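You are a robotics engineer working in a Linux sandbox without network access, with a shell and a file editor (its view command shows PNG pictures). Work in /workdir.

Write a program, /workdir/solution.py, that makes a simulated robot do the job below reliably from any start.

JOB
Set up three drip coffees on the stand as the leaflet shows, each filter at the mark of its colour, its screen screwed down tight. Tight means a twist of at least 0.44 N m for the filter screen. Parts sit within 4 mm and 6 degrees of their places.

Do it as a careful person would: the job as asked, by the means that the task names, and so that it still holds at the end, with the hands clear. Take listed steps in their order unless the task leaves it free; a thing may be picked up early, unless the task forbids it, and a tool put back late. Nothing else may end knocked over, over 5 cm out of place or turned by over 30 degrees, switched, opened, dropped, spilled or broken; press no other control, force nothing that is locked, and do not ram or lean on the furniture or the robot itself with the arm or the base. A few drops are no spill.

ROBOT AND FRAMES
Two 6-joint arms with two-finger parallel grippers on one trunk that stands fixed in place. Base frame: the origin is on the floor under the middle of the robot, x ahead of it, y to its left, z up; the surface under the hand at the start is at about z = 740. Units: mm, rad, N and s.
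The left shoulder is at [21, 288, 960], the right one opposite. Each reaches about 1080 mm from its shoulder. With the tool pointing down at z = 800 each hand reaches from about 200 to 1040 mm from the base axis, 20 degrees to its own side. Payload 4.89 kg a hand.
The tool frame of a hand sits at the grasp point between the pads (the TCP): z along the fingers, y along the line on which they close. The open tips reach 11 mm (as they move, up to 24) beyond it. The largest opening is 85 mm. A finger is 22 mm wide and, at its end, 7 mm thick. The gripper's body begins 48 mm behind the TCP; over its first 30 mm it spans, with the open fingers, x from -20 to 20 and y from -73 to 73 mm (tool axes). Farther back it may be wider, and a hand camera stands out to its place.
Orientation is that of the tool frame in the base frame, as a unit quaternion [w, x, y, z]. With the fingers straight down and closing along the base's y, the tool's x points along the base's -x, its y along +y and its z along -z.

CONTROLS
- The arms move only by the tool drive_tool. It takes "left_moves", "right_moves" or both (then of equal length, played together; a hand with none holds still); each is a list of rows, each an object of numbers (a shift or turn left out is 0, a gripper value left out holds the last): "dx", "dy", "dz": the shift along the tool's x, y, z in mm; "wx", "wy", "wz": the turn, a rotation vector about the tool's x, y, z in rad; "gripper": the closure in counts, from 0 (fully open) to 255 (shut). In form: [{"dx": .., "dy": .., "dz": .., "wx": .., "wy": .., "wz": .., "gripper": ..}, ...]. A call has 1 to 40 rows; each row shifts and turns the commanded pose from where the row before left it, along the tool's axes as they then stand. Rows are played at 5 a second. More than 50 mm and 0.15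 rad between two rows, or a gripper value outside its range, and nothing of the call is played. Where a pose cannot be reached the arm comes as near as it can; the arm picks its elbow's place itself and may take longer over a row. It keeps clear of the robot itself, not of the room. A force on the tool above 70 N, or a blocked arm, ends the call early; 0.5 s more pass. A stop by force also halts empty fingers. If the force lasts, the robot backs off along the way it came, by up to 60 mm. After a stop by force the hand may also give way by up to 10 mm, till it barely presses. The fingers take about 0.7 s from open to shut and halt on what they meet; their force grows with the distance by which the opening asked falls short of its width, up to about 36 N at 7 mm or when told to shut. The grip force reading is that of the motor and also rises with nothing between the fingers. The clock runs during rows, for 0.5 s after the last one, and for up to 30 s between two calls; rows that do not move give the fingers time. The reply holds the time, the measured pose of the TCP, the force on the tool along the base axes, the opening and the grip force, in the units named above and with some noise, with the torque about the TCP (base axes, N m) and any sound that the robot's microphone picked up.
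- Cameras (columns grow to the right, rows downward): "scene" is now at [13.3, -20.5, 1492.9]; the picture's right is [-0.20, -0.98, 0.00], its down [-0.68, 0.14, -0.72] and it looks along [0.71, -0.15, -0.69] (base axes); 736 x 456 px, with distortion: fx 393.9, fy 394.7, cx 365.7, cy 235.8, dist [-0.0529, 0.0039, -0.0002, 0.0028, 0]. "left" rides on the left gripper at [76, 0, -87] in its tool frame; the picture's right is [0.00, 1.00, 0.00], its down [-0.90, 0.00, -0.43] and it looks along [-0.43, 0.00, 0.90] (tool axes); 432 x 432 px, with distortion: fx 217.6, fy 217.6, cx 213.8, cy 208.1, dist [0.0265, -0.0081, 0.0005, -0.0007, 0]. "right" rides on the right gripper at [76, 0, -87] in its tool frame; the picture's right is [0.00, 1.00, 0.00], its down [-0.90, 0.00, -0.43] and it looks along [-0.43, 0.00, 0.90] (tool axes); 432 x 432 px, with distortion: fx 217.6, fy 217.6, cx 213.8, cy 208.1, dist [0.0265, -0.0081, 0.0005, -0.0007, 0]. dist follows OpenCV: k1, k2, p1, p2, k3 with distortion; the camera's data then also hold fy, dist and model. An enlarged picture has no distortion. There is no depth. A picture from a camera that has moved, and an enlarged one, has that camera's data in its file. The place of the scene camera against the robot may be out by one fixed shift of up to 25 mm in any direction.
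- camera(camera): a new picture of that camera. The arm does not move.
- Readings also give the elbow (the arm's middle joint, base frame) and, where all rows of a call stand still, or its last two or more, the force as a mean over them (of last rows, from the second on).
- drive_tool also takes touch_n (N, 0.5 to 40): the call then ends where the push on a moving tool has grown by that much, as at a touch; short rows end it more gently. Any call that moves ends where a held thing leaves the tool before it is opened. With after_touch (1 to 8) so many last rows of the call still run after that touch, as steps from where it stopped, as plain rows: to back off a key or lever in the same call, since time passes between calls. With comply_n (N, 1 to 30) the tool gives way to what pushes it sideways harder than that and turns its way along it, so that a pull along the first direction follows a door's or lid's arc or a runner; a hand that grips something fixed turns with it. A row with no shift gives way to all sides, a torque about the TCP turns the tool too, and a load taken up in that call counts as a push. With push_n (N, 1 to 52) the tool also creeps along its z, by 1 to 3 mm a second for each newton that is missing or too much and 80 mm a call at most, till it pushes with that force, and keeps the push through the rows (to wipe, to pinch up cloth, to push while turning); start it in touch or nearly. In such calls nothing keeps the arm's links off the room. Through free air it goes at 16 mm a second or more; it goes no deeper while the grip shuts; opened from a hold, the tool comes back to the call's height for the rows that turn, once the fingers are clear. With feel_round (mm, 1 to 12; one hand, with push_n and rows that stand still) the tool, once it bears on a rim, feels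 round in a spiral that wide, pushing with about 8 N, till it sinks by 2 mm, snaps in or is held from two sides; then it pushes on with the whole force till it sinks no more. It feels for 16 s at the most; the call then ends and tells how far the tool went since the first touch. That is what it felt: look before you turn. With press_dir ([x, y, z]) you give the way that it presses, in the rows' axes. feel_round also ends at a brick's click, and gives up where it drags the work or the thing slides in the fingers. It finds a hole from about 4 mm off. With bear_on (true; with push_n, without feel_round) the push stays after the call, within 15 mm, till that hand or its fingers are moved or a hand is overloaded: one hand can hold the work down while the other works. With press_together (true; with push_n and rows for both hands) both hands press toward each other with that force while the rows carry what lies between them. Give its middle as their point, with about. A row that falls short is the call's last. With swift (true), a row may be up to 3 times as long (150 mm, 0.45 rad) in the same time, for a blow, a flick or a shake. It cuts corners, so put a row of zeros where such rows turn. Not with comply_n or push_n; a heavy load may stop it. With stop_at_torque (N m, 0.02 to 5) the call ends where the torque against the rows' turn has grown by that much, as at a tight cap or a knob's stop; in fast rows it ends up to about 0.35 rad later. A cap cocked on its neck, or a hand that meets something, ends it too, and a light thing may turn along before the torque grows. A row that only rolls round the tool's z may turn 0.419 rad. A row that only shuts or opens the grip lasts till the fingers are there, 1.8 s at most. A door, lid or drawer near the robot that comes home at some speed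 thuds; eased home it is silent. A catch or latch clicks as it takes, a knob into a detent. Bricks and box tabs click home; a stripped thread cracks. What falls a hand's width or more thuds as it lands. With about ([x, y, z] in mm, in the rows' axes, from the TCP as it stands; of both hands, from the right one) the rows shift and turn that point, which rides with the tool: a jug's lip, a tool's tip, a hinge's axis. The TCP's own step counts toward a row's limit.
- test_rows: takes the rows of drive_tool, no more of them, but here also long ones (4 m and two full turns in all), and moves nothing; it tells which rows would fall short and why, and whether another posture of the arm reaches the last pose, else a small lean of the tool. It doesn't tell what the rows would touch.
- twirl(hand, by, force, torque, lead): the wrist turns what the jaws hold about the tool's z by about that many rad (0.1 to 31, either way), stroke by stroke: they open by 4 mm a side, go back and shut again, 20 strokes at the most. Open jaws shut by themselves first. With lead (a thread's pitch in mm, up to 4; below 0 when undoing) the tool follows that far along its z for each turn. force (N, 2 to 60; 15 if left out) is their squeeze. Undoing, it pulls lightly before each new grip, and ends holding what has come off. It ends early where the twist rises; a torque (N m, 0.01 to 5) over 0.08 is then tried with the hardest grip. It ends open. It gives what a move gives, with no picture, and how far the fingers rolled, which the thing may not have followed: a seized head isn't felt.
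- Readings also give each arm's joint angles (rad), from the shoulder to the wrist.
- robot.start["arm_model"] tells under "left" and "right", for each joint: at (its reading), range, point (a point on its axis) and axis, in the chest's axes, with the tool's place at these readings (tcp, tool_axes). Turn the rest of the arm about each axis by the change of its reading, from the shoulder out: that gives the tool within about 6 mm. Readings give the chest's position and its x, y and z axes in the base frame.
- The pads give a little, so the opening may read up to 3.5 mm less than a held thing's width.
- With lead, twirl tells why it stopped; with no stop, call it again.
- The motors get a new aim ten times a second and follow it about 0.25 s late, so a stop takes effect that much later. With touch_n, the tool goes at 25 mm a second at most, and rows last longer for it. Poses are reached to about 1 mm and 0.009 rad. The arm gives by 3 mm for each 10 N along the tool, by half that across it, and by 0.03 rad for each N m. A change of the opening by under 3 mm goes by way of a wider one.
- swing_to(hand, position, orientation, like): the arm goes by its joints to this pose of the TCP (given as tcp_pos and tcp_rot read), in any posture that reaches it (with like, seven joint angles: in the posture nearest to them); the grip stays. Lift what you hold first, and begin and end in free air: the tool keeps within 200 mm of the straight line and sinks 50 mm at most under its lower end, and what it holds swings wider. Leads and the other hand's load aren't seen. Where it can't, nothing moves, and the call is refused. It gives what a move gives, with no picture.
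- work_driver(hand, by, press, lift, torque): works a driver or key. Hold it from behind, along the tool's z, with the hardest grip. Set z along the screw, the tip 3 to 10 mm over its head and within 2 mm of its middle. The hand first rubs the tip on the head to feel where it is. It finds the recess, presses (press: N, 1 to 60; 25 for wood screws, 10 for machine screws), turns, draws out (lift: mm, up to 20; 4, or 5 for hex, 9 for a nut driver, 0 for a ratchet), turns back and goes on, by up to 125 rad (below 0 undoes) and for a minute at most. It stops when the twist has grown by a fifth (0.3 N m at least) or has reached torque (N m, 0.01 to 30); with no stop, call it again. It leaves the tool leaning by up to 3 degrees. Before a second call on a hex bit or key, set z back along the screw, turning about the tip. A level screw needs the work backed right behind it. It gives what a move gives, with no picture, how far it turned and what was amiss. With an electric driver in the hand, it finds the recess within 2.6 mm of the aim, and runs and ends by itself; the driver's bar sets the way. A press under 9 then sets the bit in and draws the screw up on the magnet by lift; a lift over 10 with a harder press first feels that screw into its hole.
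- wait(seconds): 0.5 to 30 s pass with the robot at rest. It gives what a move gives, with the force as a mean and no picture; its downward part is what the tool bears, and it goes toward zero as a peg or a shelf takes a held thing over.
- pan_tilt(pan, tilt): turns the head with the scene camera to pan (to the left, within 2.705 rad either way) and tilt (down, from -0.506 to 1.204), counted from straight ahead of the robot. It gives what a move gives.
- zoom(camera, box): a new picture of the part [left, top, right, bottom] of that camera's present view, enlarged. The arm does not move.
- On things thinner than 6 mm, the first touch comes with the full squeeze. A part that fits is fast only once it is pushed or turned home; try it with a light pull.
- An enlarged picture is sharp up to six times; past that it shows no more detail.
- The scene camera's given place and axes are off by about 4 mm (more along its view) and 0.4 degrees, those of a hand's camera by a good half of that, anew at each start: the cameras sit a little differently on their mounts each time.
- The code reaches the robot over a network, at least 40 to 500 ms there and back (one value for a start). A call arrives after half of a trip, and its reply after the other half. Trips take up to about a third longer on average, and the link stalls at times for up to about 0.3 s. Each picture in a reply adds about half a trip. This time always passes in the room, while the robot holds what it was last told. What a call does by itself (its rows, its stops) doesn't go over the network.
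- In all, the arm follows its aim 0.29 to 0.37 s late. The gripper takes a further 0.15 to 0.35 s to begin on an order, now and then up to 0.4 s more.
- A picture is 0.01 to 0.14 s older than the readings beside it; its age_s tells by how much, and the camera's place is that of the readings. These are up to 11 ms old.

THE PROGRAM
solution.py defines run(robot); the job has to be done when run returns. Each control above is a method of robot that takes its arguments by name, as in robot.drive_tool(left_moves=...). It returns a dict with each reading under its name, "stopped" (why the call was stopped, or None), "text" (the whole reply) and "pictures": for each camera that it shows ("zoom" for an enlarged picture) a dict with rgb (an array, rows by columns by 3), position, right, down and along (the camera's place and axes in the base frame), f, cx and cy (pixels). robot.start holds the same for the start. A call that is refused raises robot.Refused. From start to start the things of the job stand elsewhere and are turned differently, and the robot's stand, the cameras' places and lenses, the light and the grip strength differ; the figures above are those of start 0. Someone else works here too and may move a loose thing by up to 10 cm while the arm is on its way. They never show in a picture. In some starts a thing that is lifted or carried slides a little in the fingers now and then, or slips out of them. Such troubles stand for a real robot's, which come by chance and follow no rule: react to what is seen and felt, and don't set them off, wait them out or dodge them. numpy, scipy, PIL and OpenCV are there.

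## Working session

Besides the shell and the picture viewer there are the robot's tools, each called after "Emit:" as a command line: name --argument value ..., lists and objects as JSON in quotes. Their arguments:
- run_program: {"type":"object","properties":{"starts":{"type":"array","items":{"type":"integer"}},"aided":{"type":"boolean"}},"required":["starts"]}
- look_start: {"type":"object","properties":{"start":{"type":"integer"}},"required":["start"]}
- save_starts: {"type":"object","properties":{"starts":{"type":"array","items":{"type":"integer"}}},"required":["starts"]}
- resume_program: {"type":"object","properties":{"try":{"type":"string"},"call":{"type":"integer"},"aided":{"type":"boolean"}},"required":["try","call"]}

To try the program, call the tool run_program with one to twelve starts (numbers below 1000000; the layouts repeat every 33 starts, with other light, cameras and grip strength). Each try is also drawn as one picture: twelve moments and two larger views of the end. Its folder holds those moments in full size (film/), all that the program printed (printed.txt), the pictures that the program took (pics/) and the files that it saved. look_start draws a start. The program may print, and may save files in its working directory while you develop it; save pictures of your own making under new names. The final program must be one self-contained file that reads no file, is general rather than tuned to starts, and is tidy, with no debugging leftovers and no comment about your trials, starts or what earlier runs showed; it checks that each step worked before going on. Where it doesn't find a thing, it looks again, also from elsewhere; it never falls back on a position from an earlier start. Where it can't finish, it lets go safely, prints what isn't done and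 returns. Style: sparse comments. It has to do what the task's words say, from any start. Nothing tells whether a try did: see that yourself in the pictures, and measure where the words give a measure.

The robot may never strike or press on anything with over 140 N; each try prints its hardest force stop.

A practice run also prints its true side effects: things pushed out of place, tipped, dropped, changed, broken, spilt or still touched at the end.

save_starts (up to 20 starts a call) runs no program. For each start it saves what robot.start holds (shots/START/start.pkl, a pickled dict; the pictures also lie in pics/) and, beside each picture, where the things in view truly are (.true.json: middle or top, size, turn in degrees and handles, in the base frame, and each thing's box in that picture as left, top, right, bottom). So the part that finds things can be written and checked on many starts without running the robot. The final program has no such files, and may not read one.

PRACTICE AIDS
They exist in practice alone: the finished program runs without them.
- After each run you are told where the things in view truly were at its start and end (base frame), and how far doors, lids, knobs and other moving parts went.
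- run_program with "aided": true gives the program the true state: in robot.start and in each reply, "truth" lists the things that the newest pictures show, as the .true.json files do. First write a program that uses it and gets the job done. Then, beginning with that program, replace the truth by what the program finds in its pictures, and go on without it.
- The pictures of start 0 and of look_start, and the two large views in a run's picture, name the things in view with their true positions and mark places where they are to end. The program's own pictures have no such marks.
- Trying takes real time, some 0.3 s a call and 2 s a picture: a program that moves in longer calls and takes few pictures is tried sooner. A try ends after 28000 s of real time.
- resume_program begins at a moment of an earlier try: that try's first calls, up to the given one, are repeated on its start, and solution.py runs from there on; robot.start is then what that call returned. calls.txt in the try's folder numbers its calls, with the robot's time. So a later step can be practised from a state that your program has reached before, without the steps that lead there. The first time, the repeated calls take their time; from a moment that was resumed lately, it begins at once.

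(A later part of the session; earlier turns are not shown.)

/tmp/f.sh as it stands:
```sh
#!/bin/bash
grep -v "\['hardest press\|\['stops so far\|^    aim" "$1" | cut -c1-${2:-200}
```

Emit:
run_program --starts '[34,36,37,38,39,41,45,47,48,50,51,52]' --aided true

```text
start 34: the program ran to its end; ended at 1148 s after 677 calls; force stops 0; side effects: none; picture: runs/026_start34/film.png
truly, at the start (base frame, mm): coffee stand middle [827.0, -67.0, 752.0], turned 39.0 degrees; milk glass middle [962.0, 333.0, 784.0], turned -32.0 degrees; red drip saucer middle [815.0, 245.0, 757.0], turned -90.0 degrees; red filter cup middle [1003.0, -499.0, 770.0], turned 86.0 degrees; red filter lid middle [741.0, -440.0, 766.0], turned 33.0 degrees; milk glass middle [1032.0, 456.0, 776.0], turned -135.0 degrees; gold drip saucer middle [899.0, 135.0, 757.0], turned 129.0 degrees; gold filter cup middle [1074.0, -369.0, 765.0], turned -112.0 degrees; gold filter lid middle [830.0, -594.0, 758.0], turned -24.0 degrees; milk glass middle [693.0, 183.0, 776.0], turned 102.0 degrees; blue drip saucer middle [755.0, 434.0, 752.0], turned -90.0 degrees; blue filter cup middle [961.0, -344.0, 773.0], turned -94.0 degrees; blue filter lid middle [718.0, -300.0, 763.0], turned 0.0 degrees; filter screen middle [832.0, -321.0, 769.0], turned -174.0 degrees; filter screen middle [858.0, -383.0, 769.0], turned -89.0 degrees; filter screen middle [846.0, -444.0, 769.0], turned 95.0 degrees
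truly, at the end (base frame, mm): coffee stand middle [788.0, -78.0, 752.0], turned 48.0 degrees; milk glass middle [782.0, -71.0, 788.0], turned -66.0 degrees; red drip saucer middle [719.0, -142.0, 827.0], turned 165.0 degrees; red filter cup middle [718.0, -143.0, 852.0], turned 110.0 degrees; red filter lid middle [718.0, -143.0, 889.0], turned 62.0 degrees; milk glass middle [719.0, -141.0, 788.0], turned 178.0 degrees; gold drip saucer middle [781.0, -72.0, 827.0], turned 109.0 degrees; gold filter cup middle [780.0, -72.0, 852.0], turned -86.0 degrees; gold filter lid middle [780.0, -73.0, 889.0], turned 27.0 degrees; milk glass middle [846.0, -2.0, 788.0], turned 88.0 degrees; blue drip saucer middle [845.0, -3.0, 827.0], turned -122.0 degrees; blue filter cup middle [845.0, -4.0, 852.0], turned -79.0 degrees; blue filter lid middle [844.0, -3.0, 889.0], turned 14.0 degrees; filter screen middle [780.0, -72.0, 866.0], turned -163.0 degrees; filter screen middle [718.0, -143.0, 866.0], turned -64.0 degrees
#677 twists [[0.63], [0.6], [0.62]]
#677 cpu 126 s, real 2367 s, robot 1148 s, peak 217 MB

start 36: the program ran to its end; ended at 1299 s after 725 calls; force stops 0; side effects: none; picture: runs/026_start36/film.png
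truly, at the start (base frame, mm): coffee stand middle [825.0, -70.0, 752.0], turned -90.0 degrees; milk glass middle [1020.0, 222.0, 776.0], turned 105.0 degrees; red drip saucer middle [739.0, 136.0, 757.0], turned -174.0 degrees; red filter cup middle [650.0, -318.0, 765.0], turned -58.0 degrees; red filter lid middle [707.0, -411.0, 766.0], turned 77.0 degrees; milk glass middle [858.0, 272.0, 784.0], turned -179.0 degrees; gold drip saucer middle [727.0, 353.0, 757.0], turned 59.0 degrees; gold filter cup middle [692.0, -116.0, 765.0], turned 0.0 degrees; gold filter lid middle [689.0, -591.0, 758.0], turned 6.0 degrees; milk glass middle [940.0, -12.0, 776.0], turned 172.0 degrees; blue drip saucer middle [940.0, 436.0, 752.0], turned -91.0 degrees; blue filter cup middle [970.0, -380.0, 765.0], turned 14.0 degrees; blue filter lid middle [687.0, 19.0, 758.0], turned -160.0 degrees; filter screen middle [809.0, -264.0, 769.0], turned -78.0 degrees; filter screen middle [892.0, -442.0, 769.0], turned -50.0 degrees; filter screen middle [741.0, -493.0, 769.0], turned -37.0 degrees
truly, at the end (base frame, mm): coffee stand middle [825.0, -70.0, 752.0], turned -90.0 degrees; milk glass middle [834.0, -164.0, 788.0], turned 71.0 degrees; red drip saucer middle [833.0, 24.0, 827.0], turned -171.0 degrees; red filter cup middle [833.0, 23.0, 852.0], turned -25.0 degrees; red filter lid middle [833.0, 24.0, 889.0], turned 106.0 degrees; milk glass middle [834.0, -69.0, 788.0], turned 155.0 degrees; gold drip saucer middle [833.0, -69.0, 827.0], turned 57.0 degrees; gold filter cup middle [834.0, -70.0, 852.0], turned -1.0 degrees; gold filter lid middle [834.0, -70.0, 889.0], turned 37.0 degrees; milk glass middle [834.0, 25.0, 788.0], turned 171.0 degrees; blue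 drip saucer middle [833.0, -164.0, 827.0], turned -137.0 degrees; blue filter cup middle [833.0, -164.0, 852.0], turned 4.0 degrees; blue filter lid middle [834.0, -165.0, 889.0], turned -159.0 degrees; filter screen middle [833.0, -164.0, 866.0], turned -78.0 degrees
#252 Trouble: the right hand was stopped on its way
#672 Trouble: the right hand was stopped on its way
#725 twists [[0.61], [0.64], [0.6]]
#725 cpu 197 s, real 2487 s, robot 1299 s, peak 262 MB

start 37: the program ran to its end; ended at 1240 s after 767 calls; force stops 0; side effects: none; picture: runs/026_start37/film.png
truly, at the start (base frame, mm): coffee stand middle [825.0, -120.0, 752.0], turned -90.0 degrees; milk glass middle [985.0, 354.0, 776.0], turned -68.0 degrees; red drip saucer middle [995.0, 231.0, 749.0], turned -112.0 degrees; red filter cup middle [936.0, -419.0, 773.0], turned 89.0 degrees; red filter lid middle [1043.0, -547.0, 758.0], turned -103.0 degrees; milk glass middle [942.0, -60.0, 776.0], turned -75.0 degrees; gold drip saucer middle [873.0, 183.0, 757.0], turned -90.0 degrees; gold filter cup middle [930.0, -213.0, 765.0], turned -105.0 degrees; gold filter lid middle [667.0, -430.0, 759.0], turned -129.0 degrees; milk glass middle [680.0, -164.0, 776.0], turned 149.0 degrees; blue drip saucer middle [738.0, 209.0, 757.0], turned -37.0 degrees; blue filter cup middle [647.0, -557.0, 765.0], turned 23.0 degrees; blue filter lid middle [674.0, -330.0, 763.0], turned -111.0 degrees; filter screen middle [815.0, -330.0, 769.0], turned -90.0 degrees; filter screen middle [827.0, -436.0, 769.0], turned -111.0 degrees; filter screen middle [901.0, -636.0, 761.0], turned -142.0 degrees
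truly, at the end (base frame, mm): coffee stand middle [825.0, -120.0, 752.0], turned -90.0 degrees; milk glass middle [833.0, -213.0, 788.0], turned -119.0 degrees; red drip saucer middle [834.0, -25.0, 827.0], turned -150.0 degrees; red filter cup middle [835.0, -26.0, 852.0], turned 112.0 degrees; red filter lid middle [834.0, -27.0, 889.0], turned -73.0 degrees; milk glass middle [833.0, -119.0, 788.0], turned -76.0 degrees; gold drip saucer middle [832.0, -119.0, 827.0], turned -107.0 degrees; gold filter cup middle [831.0, -119.0, 852.0], turned -135.0 degrees; gold filter lid middle [831.0, -120.0, 889.0], turned -101.0 degrees; milk glass middle [834.0, -25.0, 788.0], turned 140.0 degrees; blue drip saucer middle [833.0, -214.0, 827.0], turned -59.0 degrees; blue filter cup middle [833.0, -214.0, 852.0], turned 46.0 degrees; blue filter lid middle [833.0, -215.0, 889.0], turned -95.0 degrees; filter screen middle [831.0, -119.0, 866.0], turned -75.0 degrees
#767 twists [[0.55], [0.59], [0.58]]
#767 cpu 122 s, real 2589 s, robot 1240 s, peak 205 MB

start 38: the program ran to its end; ended at 1257 s after 774 calls; force stops 0; side effects: none; picture: runs/026_start38/film.png
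truly, at the start (base frame, mm): coffee stand middle [796.0, -75.0, 752.0], turned 137.0 degrees; milk glass middle [757.0, 456.0, 776.0], turned -117.0 degrees; red drip saucer middle [815.0, 245.0, 757.0], turned -90.0 degrees; red filter cup middle [908.0, -489.0, 773.0], turned -96.0 degrees; red filter lid middle [815.0, -456.0, 766.0], turned -7.0 degrees; milk glass middle [899.0, 458.0, 776.0], turned -57.0 degrees; gold drip saucer middle [952.0, 274.0, 757.0], turned -120.0 degrees; gold filter cup middle [940.0, -297.0, 773.0], turned 102.0 degrees; gold filter lid middle [697.0, -331.0, 758.0], turned 68.0 degrees; milk glass middle [917.0, 162.0, 784.0], turned 125.0 degrees; blue drip saucer middle [704.0, 278.0, 750.0], turned -51.0 degrees; blue filter cup middle [707.0, -536.0, 765.0], turned 130.0 degrees; blue filter lid middle [1046.0, -377.0, 758.0], turned 7.0 degrees; filter screen middle [837.0, -314.0, 769.0], turned 162.0 degrees; filter screen middle [904.0, -397.0, 769.0], turned 141.0 degrees; filter screen middle [897.0, -573.0, 761.0], turned 109.0 degrees
truly, at the end (base frame, mm): coffee stand middle [786.0, -115.0, 752.0], turned -178.0 degrees; milk glass middle [881.0, -119.0, 788.0], turned -149.0 degrees; red drip saucer middle [880.0, -119.0, 827.0], turned -111.0 degrees; red filter cup middle [879.0, -120.0, 852.0], turned -70.0 degrees; red filter lid middle [880.0, -118.0, 889.0], turned 20.0 degrees; milk glass middle [693.0, -126.0, 788.0], turned -88.0 degrees; gold drip saucer middle [787.0, -123.0, 827.0], turned -156.0 degrees; gold filter cup middle [788.0, -123.0, 852.0], turned 113.0 degrees; gold filter lid middle [789.0, -123.0, 889.0], turned 84.0 degrees; milk glass middle [787.0, -123.0, 788.0], turned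 107.0 degrees; blue drip saucer middle [693.0, -126.0, 827.0], turned -51.0 degrees; blue filter cup middle [693.0, -127.0, 852.0], turned 159.0 degrees; blue filter lid middle [692.0, -127.0, 889.0], turned 38.0 degrees
#718 Trouble: the gold lid may not sit right
#774 twists [[0.56], [0.6], [0.61]]
#774 cpu 152 s, real 2542 s, robot 1256 s, peak 275 MB

start 39: the program ran to its end; ended at 1429 s after 806 calls; force stops 0; side effects: none; picture: runs/026_start39/film.png
truly, at the start (base frame, mm): coffee stand middle [825.0, -70.0, 752.0], turned -90.0 degrees; milk glass middle [736.0, 340.0, 784.0], turned 147.0 degrees; red drip saucer middle [775.0, 147.0, 757.0], turned 32.0 degrees; red filter cup middle [869.0, -607.0, 765.0], turned 32.0 degrees; red filter lid middle [719.0, -80.0, 758.0], turned -105.0 degrees; milk glass middle [654.0, 210.0, 776.0], turned -44.0 degrees; gold drip saucer middle [1009.0, 242.0, 749.0], turned -105.0 degrees; gold filter cup middle [906.0, -254.0, 773.0], turned 169.0 degrees; gold filter lid middle [687.0, -610.0, 758.0], turned -51.0 degrees; milk glass middle [713.0, 9.0, 776.0], turned 170.0 degrees; blue drip saucer middle [944.0, 433.0, 752.0], turned -171.0 degrees; blue filter cup middle [937.0, -420.0, 773.0], turned -68.0 degrees; blue filter lid middle [679.0, -325.0, 764.0], turned -28.0 degrees; filter screen middle [762.0, -285.0, 769.0], turned -2.0 degrees; filter screen middle [801.0, -424.0, 769.0], turned 114.0 degrees; filter screen middle [815.0, -490.0, 769.0], turned -90.0 degrees
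truly, at the end (base frame, mm): coffee stand middle [825.0, -70.0, 752.0], turned -90.0 degrees; milk glass middle [834.0, -164.0, 788.0], turned 115.0 degrees; red drip saucer middle [833.0, 24.0, 827.0], turned 21.0 degrees; red filter cup middle [834.0, 25.0, 852.0], turned 75.0 degrees; red filter lid middle [834.0, 24.0, 889.0], turned -105.0 degrees; milk glass middle [833.0, 23.0, 788.0], turned -60.0 degrees; gold drip saucer middle [834.0, -70.0, 827.0], turned -121.0 degrees; gold filter cup middle [833.0, -70.0, 852.0], turned -178.0 degrees; gold filter lid middle [833.0, -70.0, 889.0], turned -7.0 degrees; milk glass middle [834.0, -69.0, 788.0], turned -179.0 degrees; blue drip saucer middle [834.0, -164.0, 827.0], turned 136.0 degrees; blue filter cup middle [835.0, -163.0, 852.0], turned -55.0 degrees; blue filter lid middle [834.0, -163.0, 889.0], turned -10.0 degrees; filter screen middle [833.0, -70.0, 866.0], turned 13.0 degrees
#109 Trouble: the right hand was stopped on its way
#202 Trouble: the left hand was stopped
#806 twists [[0.66], [0.61], [0.61]]
#806 cpu 269 s, real 2843 s, robot 1429 s, peak 267 MB

start 41: the program ran to its end; ended at 1251 s after 770 calls; force stops 0; side effects: none; picture: runs/026_start41/film.png
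truly, at the start (base frame, mm): coffee stand middle [825.0, -120.0, 752.0], turned -90.0 degrees; milk glass middle [780.0, 319.0, 784.0], turned -174.0 degrees; red drip saucer middle [741.0, 230.0, 757.0], turned -114.0 degrees; red filter cup middle [632.0, -571.0, 765.0], turned 150.0 degrees; red filter lid middle [823.0, -579.0, 766.0], turned 103.0 degrees; milk glass middle [953.0, 268.0, 782.0], turned -39.0 degrees; gold drip saucer middle [672.0, -186.0, 749.0], turned -63.0 degrees; gold filter cup middle [930.0, -359.0, 773.0], turned -171.0 degrees; gold filter lid middle [743.0, -547.0, 766.0], turned -92.0 degrees; milk glass middle [799.0, 104.0, 784.0], turned -153.0 degrees; blue drip saucer middle [670.0, 83.0, 753.0], turned 83.0 degrees; blue filter cup middle [974.0, -459.0, 770.0], turned 128.0 degrees; blue filter lid middle [736.0, -424.0, 766.0], turned -146.0 degrees; filter screen middle [849.0, -317.0, 769.0], turned 13.0 degrees; filter screen middle [846.0, -414.0, 769.0], turned -178.0 degrees; filter screen middle [897.0, -552.0, 769.0], turned -76.0 degrees
truly, at the end (base frame, mm): coffee stand middle [825.0, -120.0, 752.0], turned -90.0 degrees; milk glass middle [834.0, -213.0, 788.0], turned 155.0 degrees; red drip saucer middle [833.0, -25.0, 827.0], turned -129.0 degrees; red filter cup middle [832.0, -26.0, 852.0], turned -166.0 degrees; red filter lid middle [833.0, -25.0, 889.0], turned 148.0 degrees; milk glass middle [833.0, -118.0, 788.0], turned -68.0 degrees; gold drip saucer middle [832.0, -119.0, 827.0], turned -66.0 degrees; gold filter cup middle [832.0, -120.0, 852.0], turned -159.0 degrees; gold filter lid middle [832.0, -119.0, 889.0], turned -61.0 degrees; milk glass middle [833.0, -24.0, 788.0], turned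 -167.0 degrees; blue drip saucer middle [833.0, -213.0, 827.0], turned 38.0 degrees; blue filter cup middle [833.0, -213.0, 852.0], turned 143.0 degrees; blue filter lid middle [833.0, -214.0, 889.0], turned -133.0 degrees; filter screen middle [833.0, -213.0, 866.0], turned 28.0 degrees
#770 twists [[0.66], [0.57], [0.6]]
#770 cpu 126 s, real 2551 s, robot 1251 s, peak 215 MB

start 45: the program ran to its end; ended at 1519 s after 764 calls; force stops 0; side effects: none; picture: runs/026_start45/film.png
truly, at the start (base frame, mm): coffee stand middle [875.0, -70.0, 752.0], turned -90.0 degrees; milk glass middle [1049.0, 350.0, 776.0], turned 42.0 degrees; red drip saucer middle [691.0, 199.0, 749.0], turned 151.0 degrees; red filter cup middle [1031.0, -489.0, 769.0], turned 106.0 degrees; red filter lid middle [747.0, -427.0, 764.0], turned 94.0 degrees; milk glass middle [916.0, 377.0, 784.0], turned -85.0 degrees; gold drip saucer middle [718.0, -6.0, 749.0], turned -66.0 degrees; gold filter cup middle [700.0, -220.0, 765.0], turned -179.0 degrees; gold filter lid middle [736.0, -314.0, 763.0], turned -147.0 degrees; milk glass middle [822.0, 137.0, 784.0], turned -156.0 degrees; blue drip saucer middle [835.0, 266.0, 757.0], turned -34.0 degrees; blue filter cup middle [977.0, -285.0, 773.0], turned 63.0 degrees; blue filter lid middle [866.0, -290.0, 766.0], turned -140.0 degrees; filter screen middle [776.0, -188.0, 761.0], turned 20.0 degrees; filter screen middle [879.0, -395.0, 769.0], turned -87.0 degrees; filter screen middle [884.0, -499.0, 769.0], turned -87.0 degrees
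truly, at the end (base frame, mm): coffee stand middle [856.0, -69.0, 752.0], turned -81.0 degrees; milk glass middle [850.0, 26.0, 788.0], turned 26.0 degrees; red drip saucer middle [850.0, 25.0, 827.0], turned 135.0 degrees; red filter cup middle [851.0, 24.0, 852.0], turned 150.0 degrees; red filter lid middle [850.0, 24.0, 889.0], turned 127.0 degrees; milk glass middle [879.0, -160.0, 788.0], turned -117.0 degrees; gold drip saucer middle [864.0, -68.0, 827.0], turned -66.0 degrees; gold filter cup middle [865.0, -69.0, 852.0], turned -159.0 degrees; gold filter lid middle [864.0, -69.0, 889.0], turned -133.0 degrees; milk glass middle [865.0, -67.0, 788.0], turned -171.0 degrees; blue drip saucer middle [879.0, -161.0, 827.0], turned -51.0 degrees; blue filter cup middle [878.0, -162.0, 852.0], turned 61.0 degrees; blue filter lid middle [878.0, -163.0, 889.0], turned -131.0 degrees; filter screen middle [878.0, -162.0, 866.0], turned 18.0 degrees; filter screen middle [851.0, 24.0, 866.0], turned -46.0 degrees
#764 twists [[0.59], [0.59], [0.58]]
#764 cpu 124 s, real 3023 s, robot 1519 s, peak 206 MB

start 47: the program ran to its end; ended at 1276 s after 726 calls; force stops 0; side effects: none; picture: runs/026_start47/film.png
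truly, at the start (base frame, mm): coffee stand middle [825.0, -120.0, 752.0], turned -90.0 degrees; milk glass middle [965.0, 233.0, 776.0], turned 75.0 degrees; red drip saucer middle [699.0, 147.0, 757.0], turned 134.0 degrees; red filter cup middle [938.0, -529.0, 773.0], turned -176.0 degrees; red filter lid middle [815.0, -635.0, 758.0], turned 113.0 degrees; milk glass middle [816.0, 191.0, 784.0], turned -168.0 degrees; gold drip saucer middle [682.0, -123.0, 749.0], turned 51.0 degrees; gold filter cup middle [967.0, -607.0, 765.0], turned 102.0 degrees; gold filter lid middle [672.0, -630.0, 758.0], turned -61.0 degrees; milk glass middle [822.0, 288.0, 784.0], turned -4.0 degrees; blue drip saucer middle [717.0, 289.0, 757.0], turned 159.0 degrees; blue filter cup middle [701.0, -407.0, 773.0], turned -6.0 degrees; blue filter lid middle [618.0, -318.0, 758.0], turned 3.0 degrees; filter screen middle [796.0, -299.0, 769.0], turned -95.0 degrees; filter screen middle [895.0, -373.0, 769.0], turned 104.0 degrees; filter screen middle [844.0, -540.0, 769.0], turned -21.0 degrees
truly, at the end (base frame, mm): coffee stand middle [825.0, -120.0, 752.0], turned -90.0 degrees; milk glass middle [832.0, -24.0, 788.0], turned 53.0 degrees; red drip saucer middle [832.0, -25.0, 827.0], turned 128.0 degrees; red filter cup middle [833.0, -26.0, 852.0], turned -159.0 degrees; red filter lid middle [833.0, -26.0, 889.0], turned 159.0 degrees; milk glass middle [834.0, -119.0, 788.0], turned 172.0 degrees; gold drip saucer middle [834.0, -120.0, 827.0], turned 45.0 degrees; gold filter cup middle [833.0, -121.0, 852.0], turned 141.0 degrees; gold filter lid middle [834.0, -121.0, 889.0], turned -15.0 degrees; milk glass middle [833.0, -212.0, 788.0], turned -34.0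 degrees; blue drip saucer middle [833.0, -214.0, 827.0], turned 144.0 degrees; blue filter cup middle [833.0, -214.0, 852.0], turned 9.0 degrees; blue filter lid middle [833.0, -214.0, 889.0], turned 17.0 degrees; filter screen middle [833.0, -214.0, 866.0], turned -94.0 degrees; filter screen middle [833.0, -121.0, 866.0], turned 123.0 degrees
#187 Trouble: the right hand did not get there
#726 twists [[0.58], [0.63], [0.6]]
#726 cpu 136 s, real 2542 s, robot 1276 s, peak 260 MB

start 48: the program ran to its end; ended at 1741 s after 852 calls; force stops 0; side effects: none; picture: runs/026_start48/film.png
truly, at the start (base frame, mm): coffee stand middle [825.0, -70.0, 752.0], turned -90.0 degrees; milk glass middle [668.0, 191.0, 780.0], turned 101.0 degrees; red drip saucer middle [676.0, 314.0, 754.0], turned -109.0 degrees; red filter cup middle [813.0, -583.0, 765.0], turned -89.0 degrees; red filter lid middle [678.0, -383.0, 763.0], turned 0.0 degrees; milk glass middle [779.0, 191.0, 784.0], turned 81.0 degrees; gold drip saucer middle [698.0, 20.0, 749.0], turned 84.0 degrees; gold filter cup middle [795.0, -493.0, 773.0], turned 3.0 degrees; gold filter lid middle [686.0, -151.0, 758.0], turned 144.0 degrees; milk glass middle [1002.0, 344.0, 776.0], turned 71.0 degrees; blue drip saucer middle [758.0, 451.0, 749.0], turned -127.0 degrees; blue filter cup middle [1123.0, -450.0, 765.0], turned -8.0 degrees; blue filter lid middle [899.0, -388.0, 766.0], turned 95.0 degrees; filter screen middle [815.0, -280.0, 769.0], turned -90.0 degrees; filter screen middle [804.0, -411.0, 769.0], turned -16.0 degrees; filter screen middle [695.0, -481.0, 769.0], turned -103.0 degrees
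truly, at the end (base frame, mm): coffee stand middle [825.0, -70.0, 752.0], turned -90.0 degrees; milk glass middle [833.0, 26.0, 788.0], turned 88.0 degrees; red drip saucer middle [833.0, 25.0, 827.0], turned -49.0 degrees; red filter cup middle [833.0, 24.0, 852.0], turned -45.0 degrees; red filter lid middle [833.0, 24.0, 889.0], turned 30.0 degrees; milk glass middle [833.0, -69.0, 788.0], turned 66.0 degrees; gold drip saucer middle [833.0, -69.0, 827.0], turned 66.0 degrees; gold filter cup middle [833.0, -69.0, 852.0], turned 34.0 degrees; gold filter lid middle [833.0, -68.0, 889.0], turned 146.0 degrees; milk glass middle [833.0, -162.0, 788.0], turned 34.0 degrees; blue drip saucer middle [833.0, -163.0, 827.0], turned 169.0 degrees; blue filter cup middle [832.0, -164.0, 852.0], turned 15.0 degrees; blue filter lid middle [832.0, -163.0, 889.0], turned 110.0 degrees; filter screen middle [832.0, -164.0, 866.0], turned -82.0 degrees
#322 Trouble: the fingers missed the screen
#852 twists [[0.56], [0.57], [0.56]]
#852 cpu 144 s, real 3214 s, robot 1741 s, peak 272 MB

start 50: the program ran to its end; ended at 1431 s after 682 calls; force stops 0; side effects: none; picture: runs/026_start50/film.png
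truly, at the start (base frame, mm): coffee stand middle [825.0, -120.0, 752.0], turned -90.0 degrees; milk glass middle [868.0, 298.0, 784.0], turned 39.0 degrees; red drip saucer middle [731.0, 234.0, 757.0], turned -29.0 degrees; red filter cup middle [962.0, -557.0, 769.0], turned 178.0 degrees; red filter lid middle [909.0, -335.0, 766.0], turned 25.0 degrees; milk glass middle [1080.0, 175.0, 776.0], turned 136.0 degrees; gold drip saucer middle [765.0, 90.0, 757.0], turned -90.0 degrees; gold filter cup middle [1016.0, -448.0, 765.0], turned 2.0 degrees; gold filter lid middle [650.0, -529.0, 758.0], turned 8.0 degrees; milk glass middle [877.0, 144.0, 784.0], turned -108.0 degrees; blue drip saucer middle [1075.0, 338.0, 749.0], turned 180.0 degrees; blue filter cup middle [719.0, -188.0, 765.0], turned 83.0 degrees; blue filter lid middle [694.0, -35.0, 758.0], turned -159.0 degrees; filter screen middle [812.0, -369.0, 769.0], turned -102.0 degrees; filter screen middle [806.0, -463.0, 769.0], turned 114.0 degrees; filter screen middle [908.0, -669.0, 761.0], turned 176.0 degrees
truly, at the end (base frame, mm): coffee stand middle [825.0, -120.0, 752.0], turned -90.0 degrees; milk glass middle [833.0, -215.0, 788.0], turned 8.0 degrees; red drip saucer middle [833.0, -26.0, 827.0], turned -46.0 degrees; red filter cup middle [833.0, -27.0, 852.0], turned -156.0 degrees; red filter lid middle [832.0, -28.0, 889.0], turned 41.0 degrees; milk glass middle [833.0, -25.0, 788.0], turned 105.0 degrees; gold drip saucer middle [833.0, -122.0, 827.0], turned -108.0 degrees; gold filter cup middle [832.0, -122.0, 852.0], turned 30.0 degrees; gold filter lid middle [832.0, -121.0, 889.0], turned 36.0 degrees; milk glass middle [833.0, -121.0, 788.0], turned -124.0 degrees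; blue drip saucer middle [833.0, -216.0, 827.0], turned 146.0 degrees; blue filter cup middle [832.0, -216.0, 852.0], turned 82.0 degrees; blue filter lid middle [833.0, -216.0, 889.0], turned -176.0 degrees; filter screen middle [832.0, -122.0, 866.0], turned -88.0 degrees
#682 twists [[0.65], [0.6], [0.61]]
#682 cpu 124 s, real 2811 s, robot 1430 s, peak 212 MB

start 51: the program ran to its end; ended at 449 s after 171 calls; force stops 0; side effects: none; picture: runs/026_start51/film.png
truly, at the start (base frame, mm): coffee stand middle [875.0, -70.0, 752.0], turned -90.0 degrees; milk glass middle [868.0, 467.0, 776.0], turned -121.0 degrees; red drip saucer middle [918.0, 161.0, 757.0], turned 89.0 degrees; red filter cup middle [771.0, -459.0, 773.0], turned 91.0 degrees; red filter lid middle [761.0, -145.0, 758.0], turned -87.0 degrees; milk glass middle [1120.0, 299.0, 776.0], turned 84.0 degrees; gold drip saucer middle [729.0, 244.0, 755.0], turned -21.0 degrees; gold filter cup middle [951.0, -280.0, 773.0], turned -90.0 degrees; gold filter lid middle [889.0, -368.0, 766.0], turned 155.0 degrees; milk glass middle [738.0, -16.0, 776.0], turned -45.0 degrees; blue drip saucer middle [690.0, 124.0, 749.0], turned -157.0 degrees; blue filter cup middle [1017.0, -403.0, 765.0], turned 0.0 degrees; blue filter lid middle [725.0, -339.0, 763.0], turned -174.0 degrees; filter screen middle [865.0, -280.0, 769.0], turned -90.0 degrees; filter screen middle [811.0, -359.0, 769.0], turned 174.0 degrees; filter screen middle [865.0, -490.0, 769.0], turned -90.0 degrees
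truly, at the end (base frame, mm): coffee stand middle [856.0, -70.0, 752.0], turned -81.0 degrees; milk glass middle [879.0, -161.0, 788.0], turned -166.0 degrees; red drip saucer middle [918.0, 161.0, 757.0], turned 89.0 degrees; red filter cup middle [771.0, -459.0, 773.0], turned 91.0 degrees; red filter lid middle [761.0, -145.0, 758.0], turned -87.0 degrees; milk glass middle [1192.0, 295.0, 776.0], turned 85.0 degrees; gold drip saucer middle [729.0, 244.0, 755.0], turned -21.0 degrees; gold filter cup middle [951.0, -280.0, 773.0], turned -90.0 degrees; gold filter lid middle [889.0, -368.0, 766.0], turned 155.0 degrees; milk glass middle [849.0, 23.0, 788.0], turned -46.0 degrees; blue drip saucer middle [690.0, 124.0, 749.0], turned -157.0 degrees; blue filter cup middle [1017.0, -403.0, 765.0], turned 0.0 degrees; blue filter lid middle [725.0, -339.0, 763.0], turned -174.0 degrees; filter screen middle [865.0, -280.0, 769.0], turned -90.0 degrees; filter screen middle [811.0, -359.0, 769.0], turned 174.0 degrees; filter screen middle [865.0, -490.0, 769.0], turned -90.0 degrees
#99 Trouble: there is no room to move the glass
#111 Trouble: there is no room to move the glass
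#123 Trouble: there is no room to move the glass
#134 Trouble: there is no room to move the glass
#145 Trouble: there is no room to move the glass
#157 Trouble: there is no room to move the glass
#169 Trouble: there is no room to move the glass
#169 Giving up.
#171 Not done at well 1: saucer, cup, screen, lid, screwing the screen tight
#171 Not done at well 2: glass, saucer, cup, screen, lid, screwing the screen tight
#171 Not done at well 3: saucer, cup, screen, lid, screwing the screen tight
#171 twists [[], [], []]
#171 cpu 150 s, real 793 s, robot 449 s, peak 266 MB

start 52: the program ran to its end; ended at 1466 s after 807 calls; force stops 0; side effects: none; picture: runs/026_start52/film.png
truly, at the start (base frame, mm): coffee stand middle [825.0, -70.0, 752.0], turned -90.0 degrees; milk glass middle [920.0, 449.0, 776.0], turned -68.0 degrees; red drip saucer middle [916.0, 157.0, 757.0], turned -151.0 degrees; red filter cup middle [1026.0, -405.0, 765.0], turned 63.0 degrees; red filter lid middle [681.0, -599.0, 758.0], turned 128.0 degrees; milk glass middle [1020.0, 274.0, 776.0], turned 34.0 degrees; gold drip saucer middle [681.0, -149.0, 749.0], turned -57.0 degrees; gold filter cup middle [901.0, -280.0, 773.0], turned -90.0 degrees; gold filter lid middle [808.0, -481.0, 766.0], turned -123.0 degrees; milk glass middle [906.0, 344.0, 784.0], turned -18.0 degrees; blue drip saucer middle [775.0, 219.0, 757.0], turned -29.0 degrees; blue filter cup middle [906.0, -447.0, 773.0], turned -163.0 degrees; blue filter lid middle [680.0, -274.0, 764.0], turned -81.0 degrees; filter screen middle [779.0, -280.0, 769.0], turned 117.0 degrees; filter screen middle [802.0, -386.0, 769.0], turned 32.0 degrees; filter screen middle [863.0, -627.0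, 761.0], turned -81.0 degrees
truly, at the end (base frame, mm): coffee stand middle [825.0, -70.0, 752.0], turned -90.0 degrees; milk glass middle [833.0, 25.0, 788.0], turned -100.0 degrees; red drip saucer middle [832.0, 25.0, 827.0], turned -151.0 degrees; red filter cup middle [832.0, 24.0, 852.0], turned 91.0 degrees; red filter lid middle [833.0, 25.0, 889.0], turned 172.0 degrees; milk glass middle [832.0, -69.0, 788.0], turned 3.0 degrees; gold drip saucer middle [833.0, -70.0, 827.0], turned -57.0 degrees; gold filter cup middle [833.0, -71.0, 852.0], turned -76.0 degrees; gold filter lid middle [832.0, -71.0, 889.0], turned -93.0 degrees; milk glass middle [833.0, -163.0, 788.0], turned -64.0 degrees; blue drip saucer middle [833.0, -163.0, 827.0], turned -44.0 degrees; blue filter cup middle [832.0, -164.0, 852.0], turned -138.0 degrees; blue filter lid middle [833.0, -164.0, 889.0], turned -67.0 degrees; filter screen middle [833.0, -71.0, 866.0], turned 131.0 degrees; filter screen middle [832.0, 24.0, 866.0], turned 68.0 degrees
#252 Trouble: the right hand was stopped on its way
#807 twists [[0.55], [0.55], [0.64]]
#807 cpu 166 s, real 3037 s, robot 1466 s, peak 263 MB
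```

```bash
cd /workdir; rm -rf src_026; cp -r src src_026; bash /tmp/f.sh runs/026_start51/log.txt 250 | sed -n 1,90p
```

```text
    7/ 100 #7 stand [876.7  -89.03   4.71] ['red', 'gold', 'blue'] table [660.82 -90.42   0.  ] leaflet [1039.22, -67.52, 0.0] boards [[865.17, 225.95, 0.01], [867.82, -405.53, 0.0]] missing [] mount [0.  9.  7.9]
  truth [('gold drip saucer', [729.0, 244.0, 755.0], 15), ('blue filter lid', [725.0, -339.0, 763.0], 14)]
  mount [0.43 0.71 0.03] [-0.17 -0.11 -0.04] stand [874.86 -70.62] 270.1 4 truth d=[-0.1 -0.6  0. ] tilt 0
  mount [-0.8   1.31  1.22] [0.03 0.07 0.06] stand [875.33 -70.82] 270.04 4 truth d=[ 0.3 -0.8  0. ] tilt 0
   88/ 189 #27 SEARCH
   88/ 189 #27 REVIEW
   88/ 189 #27 stand [875.09 -70.72   4.71] ['red', 'gold', 'blue'] table [659.21 -72.11   0.  ] leaflet [1037.61, -49.21, 0.0] boards [[863.56, 244.26, 0.01], [866.22, -387.21, 0.0]] missing [] mount [-18.3  10.1   6.7]
  truth [('gold drip saucer', [729.0, 244.0, 755.0], 15), ('blue filter lid', [725.0, -339.0, 763.0], 14)]
  loose [('blue lid', [726.0, -340.0, 763.0], 13), ('gold saucer', [728.0, 243.0, 755.0], 16), ('red lid', [756.0, -144.0, 763.0], 2), ('blue saucer', [686.0, 123.0, 754.0], 1), ('screen', [814.0, -362.0, 766.0], 1), ('screen', [867.0, -282.0, 766.0]
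   88/ 189 #27 BRING [875.09 -70.72 752.     0.     0.     4.71]
  stand_move 15 [-20.     0.     0.     0.     0.     0.16] []
  #30 stand [875.36 -71.   752.     0.     0.     4.71] truth d=[ 0.4 -1.   0. ] tilt 0
    #32 feel right False short [ 0.1 -0.2 -1.3] F [0.4, 0.3, 0.8]
    close right 43 True 43.0
    #36 feel right True short [0.6 0.3 6. ] F [0.1, -0.7, -2.2]
  #39 stand [855.84 -70.91 752.     0.     0.    -1.41] truth d=[-0.2 -0.9  0. ] tilt 0
  109/ 218 #39 carry glass cost 7.8 2
  109/ 218 #39 PICK glass [865. 464. 780.] left head 345 lean 30 
  #44 refine LOOSE glass 0.87 [868.8 466.2 775.8] moved [-0.1 -0.2  0.1] tilt 0.7 truth d=[ 0.8 -0.8 -0.2] tilt 0
  #44 refine LEVEL glass 0.87 [868.5 466.2 776. ] moved [-0.3  0.   0.2] tilt 0.1 truth d=[ 0.5 -0.8 -0. ] tilt 0
    #46 feel left False short [ 0.3 -0.7 -0.1] F [0.4, 0.7, -0.5]
    close left 56 True 53.6
  133/ 245 #48 PLACE glass [ 878.4 -162.5  788. ] 2 head 300
  #50 refine HELD glass 0.86 [840.  -97.  881.8] moved [-0.5  0.   0.2] tilt 0.6 truth d=[-0.  -0.  -0.2] tilt 0
    held [-10.4   0.5  26.6] [ 29.2   0.  -49.3] open 53.6
  #51 stand [855.23 -70.36 752.     0.     0.    -1.41] truth d=[-0.8 -0.4  0. ] tilt 0
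  #53 refine HELD glass 0.87 [ 876.9 -162.3  815.6] moved [ 0.1 -0.5  0.2] tilt 0.8 truth d=[-0.1 -0.3  0.6] tilt 0
    held [-9.8  0.7 26.6] [ 29.1   0.  -49.4] open 53.6
    #57 feel left False short [-0.4 -0.5 -0.3] F [0.5, 0.3, -0.7]
    #63 feel left True short [ 0.7 -1.   5.5] F [0.1, 0.0, 0.4]
  #71 refine STANDING glass 0.81 [ 878.8 -161.2  788.2] moved [0.9 0.7 0.2] tilt 0.2 truth d=[-0.2 -0.2  0.2] tilt 0
  #71 refine LOOSE glass 0.81 [ 878.9 -161.3  788.1] moved [1.  0.6 0.1] tilt 0.4 truth d=[-0.1 -0.3  0.1] tilt 0
  165/ 298 #71 carry glass cost 4.1 0
  165/ 298 #71 PICK glass [734. -16. 780.] left head 255 lean 0 
  #75 refine LOOSE glass 0.79 [737.7 -16.8 776. ] moved [ 0.2  0.6 -1.2] tilt 0.3 truth d=[-0.3 -0.8  0. ] tilt 0
  #75 refine LEVEL glass 0.79 [737.7 -16.8 776. ] moved [0. 0. 0.] tilt 0.3 truth d=[-0.3 -0.8 -0. ] tilt 0
    #77 feel left False short [0.1 0.1 0.4] F [-0.6, -0.5, 0.4]
    close left 56 True 54.9
  182/ 321 #79 PLACE glass [848.4  23.7 788. ] 0 head 255
  #81 refine HELD glass 0.81 [855.1  53.2 883.8] moved [-0.1 -0.1  0.1] tilt 0.7 truth d=[ 0.1 -0.8 -0.2] tilt 1
    held [ 0.1  0.1 24.9] [  0.4  -0.1 -57.3] open 54.9
  #82 stand [855.41 -70.74 752.     0.     0.    -1.42] truth d=[-0.6 -0.7  0. ] tilt 0
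  #84 refine HELD glass 0.84 [847.3  23.3 817.4] moved [-0.2  0.3  0. ] tilt 0.2 truth d=[-0.7  0.3 -0.6] tilt 0
    held [-0.2  0.3 25. ] [  0.4  -0.1 -57.3] open 54.9
    #88 feel left False short [ 0.  -0.1 -0.8] F [0.4, -0.2, -1.1]
    #89 feel left True short [ 0.7 -0.1  4.9] F [0.4, -0.9, 0.2]
  #94 refine STANDING glass 0.76 [848.7  23.2 787.9] moved [-0.2 -0.1 -0.1] tilt 0.4 truth d=[-0.3  0.2 -0.1] tilt 0
  #94 refine LOOSE glass 0.76 [848.6  23.3 787.9] moved [-0.2 -0.1 -0.1] tilt 0.3 truth d=[-0.4  0.3 -0.1] tilt 0
  202/ 364 #94 carry glass cost 14.8 1
  202/ 364 #94 PICK glass [1116.  297.  781.] left head 15 lean 58 
  204/ 366 #95 PICK glass [1116.  297.  781.] left head 15 lean 52 
  replan
  217/ 382 #99 MAKE_WAY
Trouble: there is no room to move the glass
  226/ 422 #105 stand [855.41 -70.74  -1.42] ['red', 'gold', 'blue'] table [659.21 -72.11   0.  ] leaflet [1037.61, -49.22, 0.0] boards [[863.5, 244.19, 0.01], [866.01, -387.2, 0.0]] missing [] mount [-18.3  10.1   6.7]
  truth [('gold drip saucer', [729.0, 244.0, 755.0], 15), ('blue filter lid', [725.0, -339.0, 763.0], 14)]
  loose [('blue lid', [726.0, -340.0, 763.0], 13), ('gold saucer', [728.0, 243.0, 755.0], 16), ('red lid', [756.0, -144.0, 763.0], 2), ('blue saucer', [686.0, 123.0, 754.0], 1), ('screen', [814.0, -362.0, 766.0], 0), ('screen', [868.0, -282.0, 766.0]
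  226/ 422 #105 SEARCH
  226/ 422 #105 REVIEW
  #107 refine STANDING glass 0.83 [849.   23.4 787.6] moved [ 0.3  0.1 -0.4] tilt 0.5 truth d=[-0.   0.4 -0.4] tilt 0
  #107 refine LOOSE glass 0.85 [849.   23.3 787.5] moved [ 0.4  0.1 -0.5] tilt 0.6 truth d=[ 0.   0.3 -0.5] tilt 0
  #111 refine STANDING glass 0.83 [ 879.8 -161.4  787.9] moved [ 1.1  0.2 -0.1] tilt 0.3 truth d=[ 0.8 -0.4 -0.1] tilt 0
  #111 refine LOOSE glass 0.83 [ 879.9 -161.5  787.9] moved [ 1.1  0.2 -0.1] tilt 0.3 truth d=[ 0.9 -0.5 -0.1] tilt 0
  258/ 454 #111 stand [855.41 -70.74  -1.42] ['red', 'gold', 'blue'] table [659.21 -72.11   0.  ] leaflet [1037.61, -49.22, 0.0] boards [[863.5, 244.19, 0.01], [866.01, -387.2, 0.0]] missing [] mount [-18.3  10.1   6.7]
  truth [('gold drip saucer', [729.0, 244.0, 755.0], 15), ('blue filter lid', [725.0, -339.0, 763.0], 14)]
  loose [('blue lid', [726.0, -340.0, 763.0], 13), ('gold saucer', [728.0, 243.0, 755.0], 16), ('red lid', [756.0, -144.0, 763.0], 2), ('blue saucer', [686.0, 123.0, 754.0], 1), ('screen', [814.0, -362.0, 766.0], 0), ('screen', [868.0, -282.0, 766.0]
  258/ 454 #111 MAKE_WAY
Trouble: there is no room to move the glass
  266/ 499 #118 stand [855.41 -70.74  -1.42] ['red', 'gold', 'blue'] table [659.21 -72.11   0.  ] leaflet [1037.63, -49.22, 0.0] boards [[863.65, 244.11, 0.01], [866.03, -387.1, 0.0]] missing [] mount [-18.3  10.1   6.7]
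  truth [('gold drip saucer', [729.0, 244.0, 755.0], 15), ('blue filter lid', [725.0, -339.0, 763.0], 14)]
  loose [('blue lid', [726.0, -340.0, 763.0], 13), ('gold saucer', [728.0, 243.0, 755.0], 16), ('red lid', [756.0, -144.0, 763.0], 2), ('blue saucer', [686.0, 123.0, 754.0], 1), ('screen', [814.0, -362.0, 766.0], 1), ('screen', [867.0, -282.0, 766.0]
  266/ 499 #118 SEARCH
  266/ 499 #118 REVIEW
  #120 refine STANDING glass 0.71 [848.8  23.2 788. ] moved [-0.1 -0.2  0. ] tilt 0.6 truth d=[-0.2  0.2  0. ] tilt 0
  #120 refine LOOSE glass 0.73 [848.9  23.1 787.9] moved [-0.1 -0.2 -0.1] tilt 0.7 truth d=[-0.1  0.1 -0.1] tilt 0
  #123 refine STANDING glass 0.86 [ 879.7 -161.3  788. ] moved [-0.1  0.1  0. ] tilt 0.3 truth d=[ 0.7 -0.3  0. ] tilt 0
  #123 refine LOOSE glass 0.87 [ 879.7 -161.4  788.1] moved [-0.1  0.1  0.1] tilt 0.3 truth d=[ 0.7 -0.4  0.1] tilt 0
  295/ 529 #123 stand [855.41 -70.74  -1.42] ['red', 'gold', 'blue'] table [659.21 -72.11   0.  ] leaflet [1037.63, -49.22, 0.0] boards [[863.65, 244.11, 0.01], [866.03, -387.1, 0.0]] missing [] mount [-18.3  10.1   6.7]
  truth [('gold drip saucer', [729.0, 244.0, 755.0], 15), ('blue filter lid', [725.0, -339.0, 763.0], 14)]
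  loose [('blue lid', [726.0, -340.0, 763.0], 13), ('gold saucer', [728.0, 243.0, 755.0], 16), ('red lid', [756.0, -144.0, 763.0], 2), ('blue saucer', [686.0, 123.0, 754.0], 1), ('screen', [814.0, -362.0, 766.0], 1), ('screen', [867.0, -282.0, 766.0]
  295/ 530 #123 MAKE_WAY
Trouble: there is no room to move the glass
  302/ 566 #129 stand [855.41 -70.74  -1.42] ['red', 'gold', 'blue'] table [659.21 -72.11   0.  ] leaflet [1037.61, -49.22, 0.0] boards [[863.59, 244.2, 0.01], [866.17, -387.21, 0.0]] missing [] mount [-18.3  10.1   6.7]
  truth [('gold drip saucer', [729.0, 244.0, 755.0], 15), ('blue filter lid', [725.0, -339.0, 763.0], 14)]
  loose [('blue lid', [726.0, -340.0, 763.0], 13), ('gold saucer', [728.0, 243.0, 755.0], 14), ('red lid', [756.0, -144.0, 763.0], 2), ('blue saucer', [686.0, 123.0, 754.0], 1), ('screen', [814.0, -362.0, 766.0], 1), ('screen', [868.0, -282.0, 766.0]
  302/ 566 #129 SEARCH
  302/ 566 #129 REVIEW
  #131 refine STANDING glass 0.78 [849.1  23.3 787.6] moved [ 0.3  0.1 -0.4] tilt 0.6 truth d=[ 0.1  0.3 -0.4] tilt 0
  #131 refine LOOSE glass 0.79 [849.1  23.3 787.5] moved [ 0.3  0.  -0.5] tilt 0.5 truth d=[ 0.1  0.3 -0.5] tilt 0
  #134 refine STANDING glass 0.87 [ 879.7 -161.2  787.7] moved [ 0.   0.1 -0.3] tilt 0.2 truth d=[ 0.7 -0.2 -0.3] tilt 0
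```

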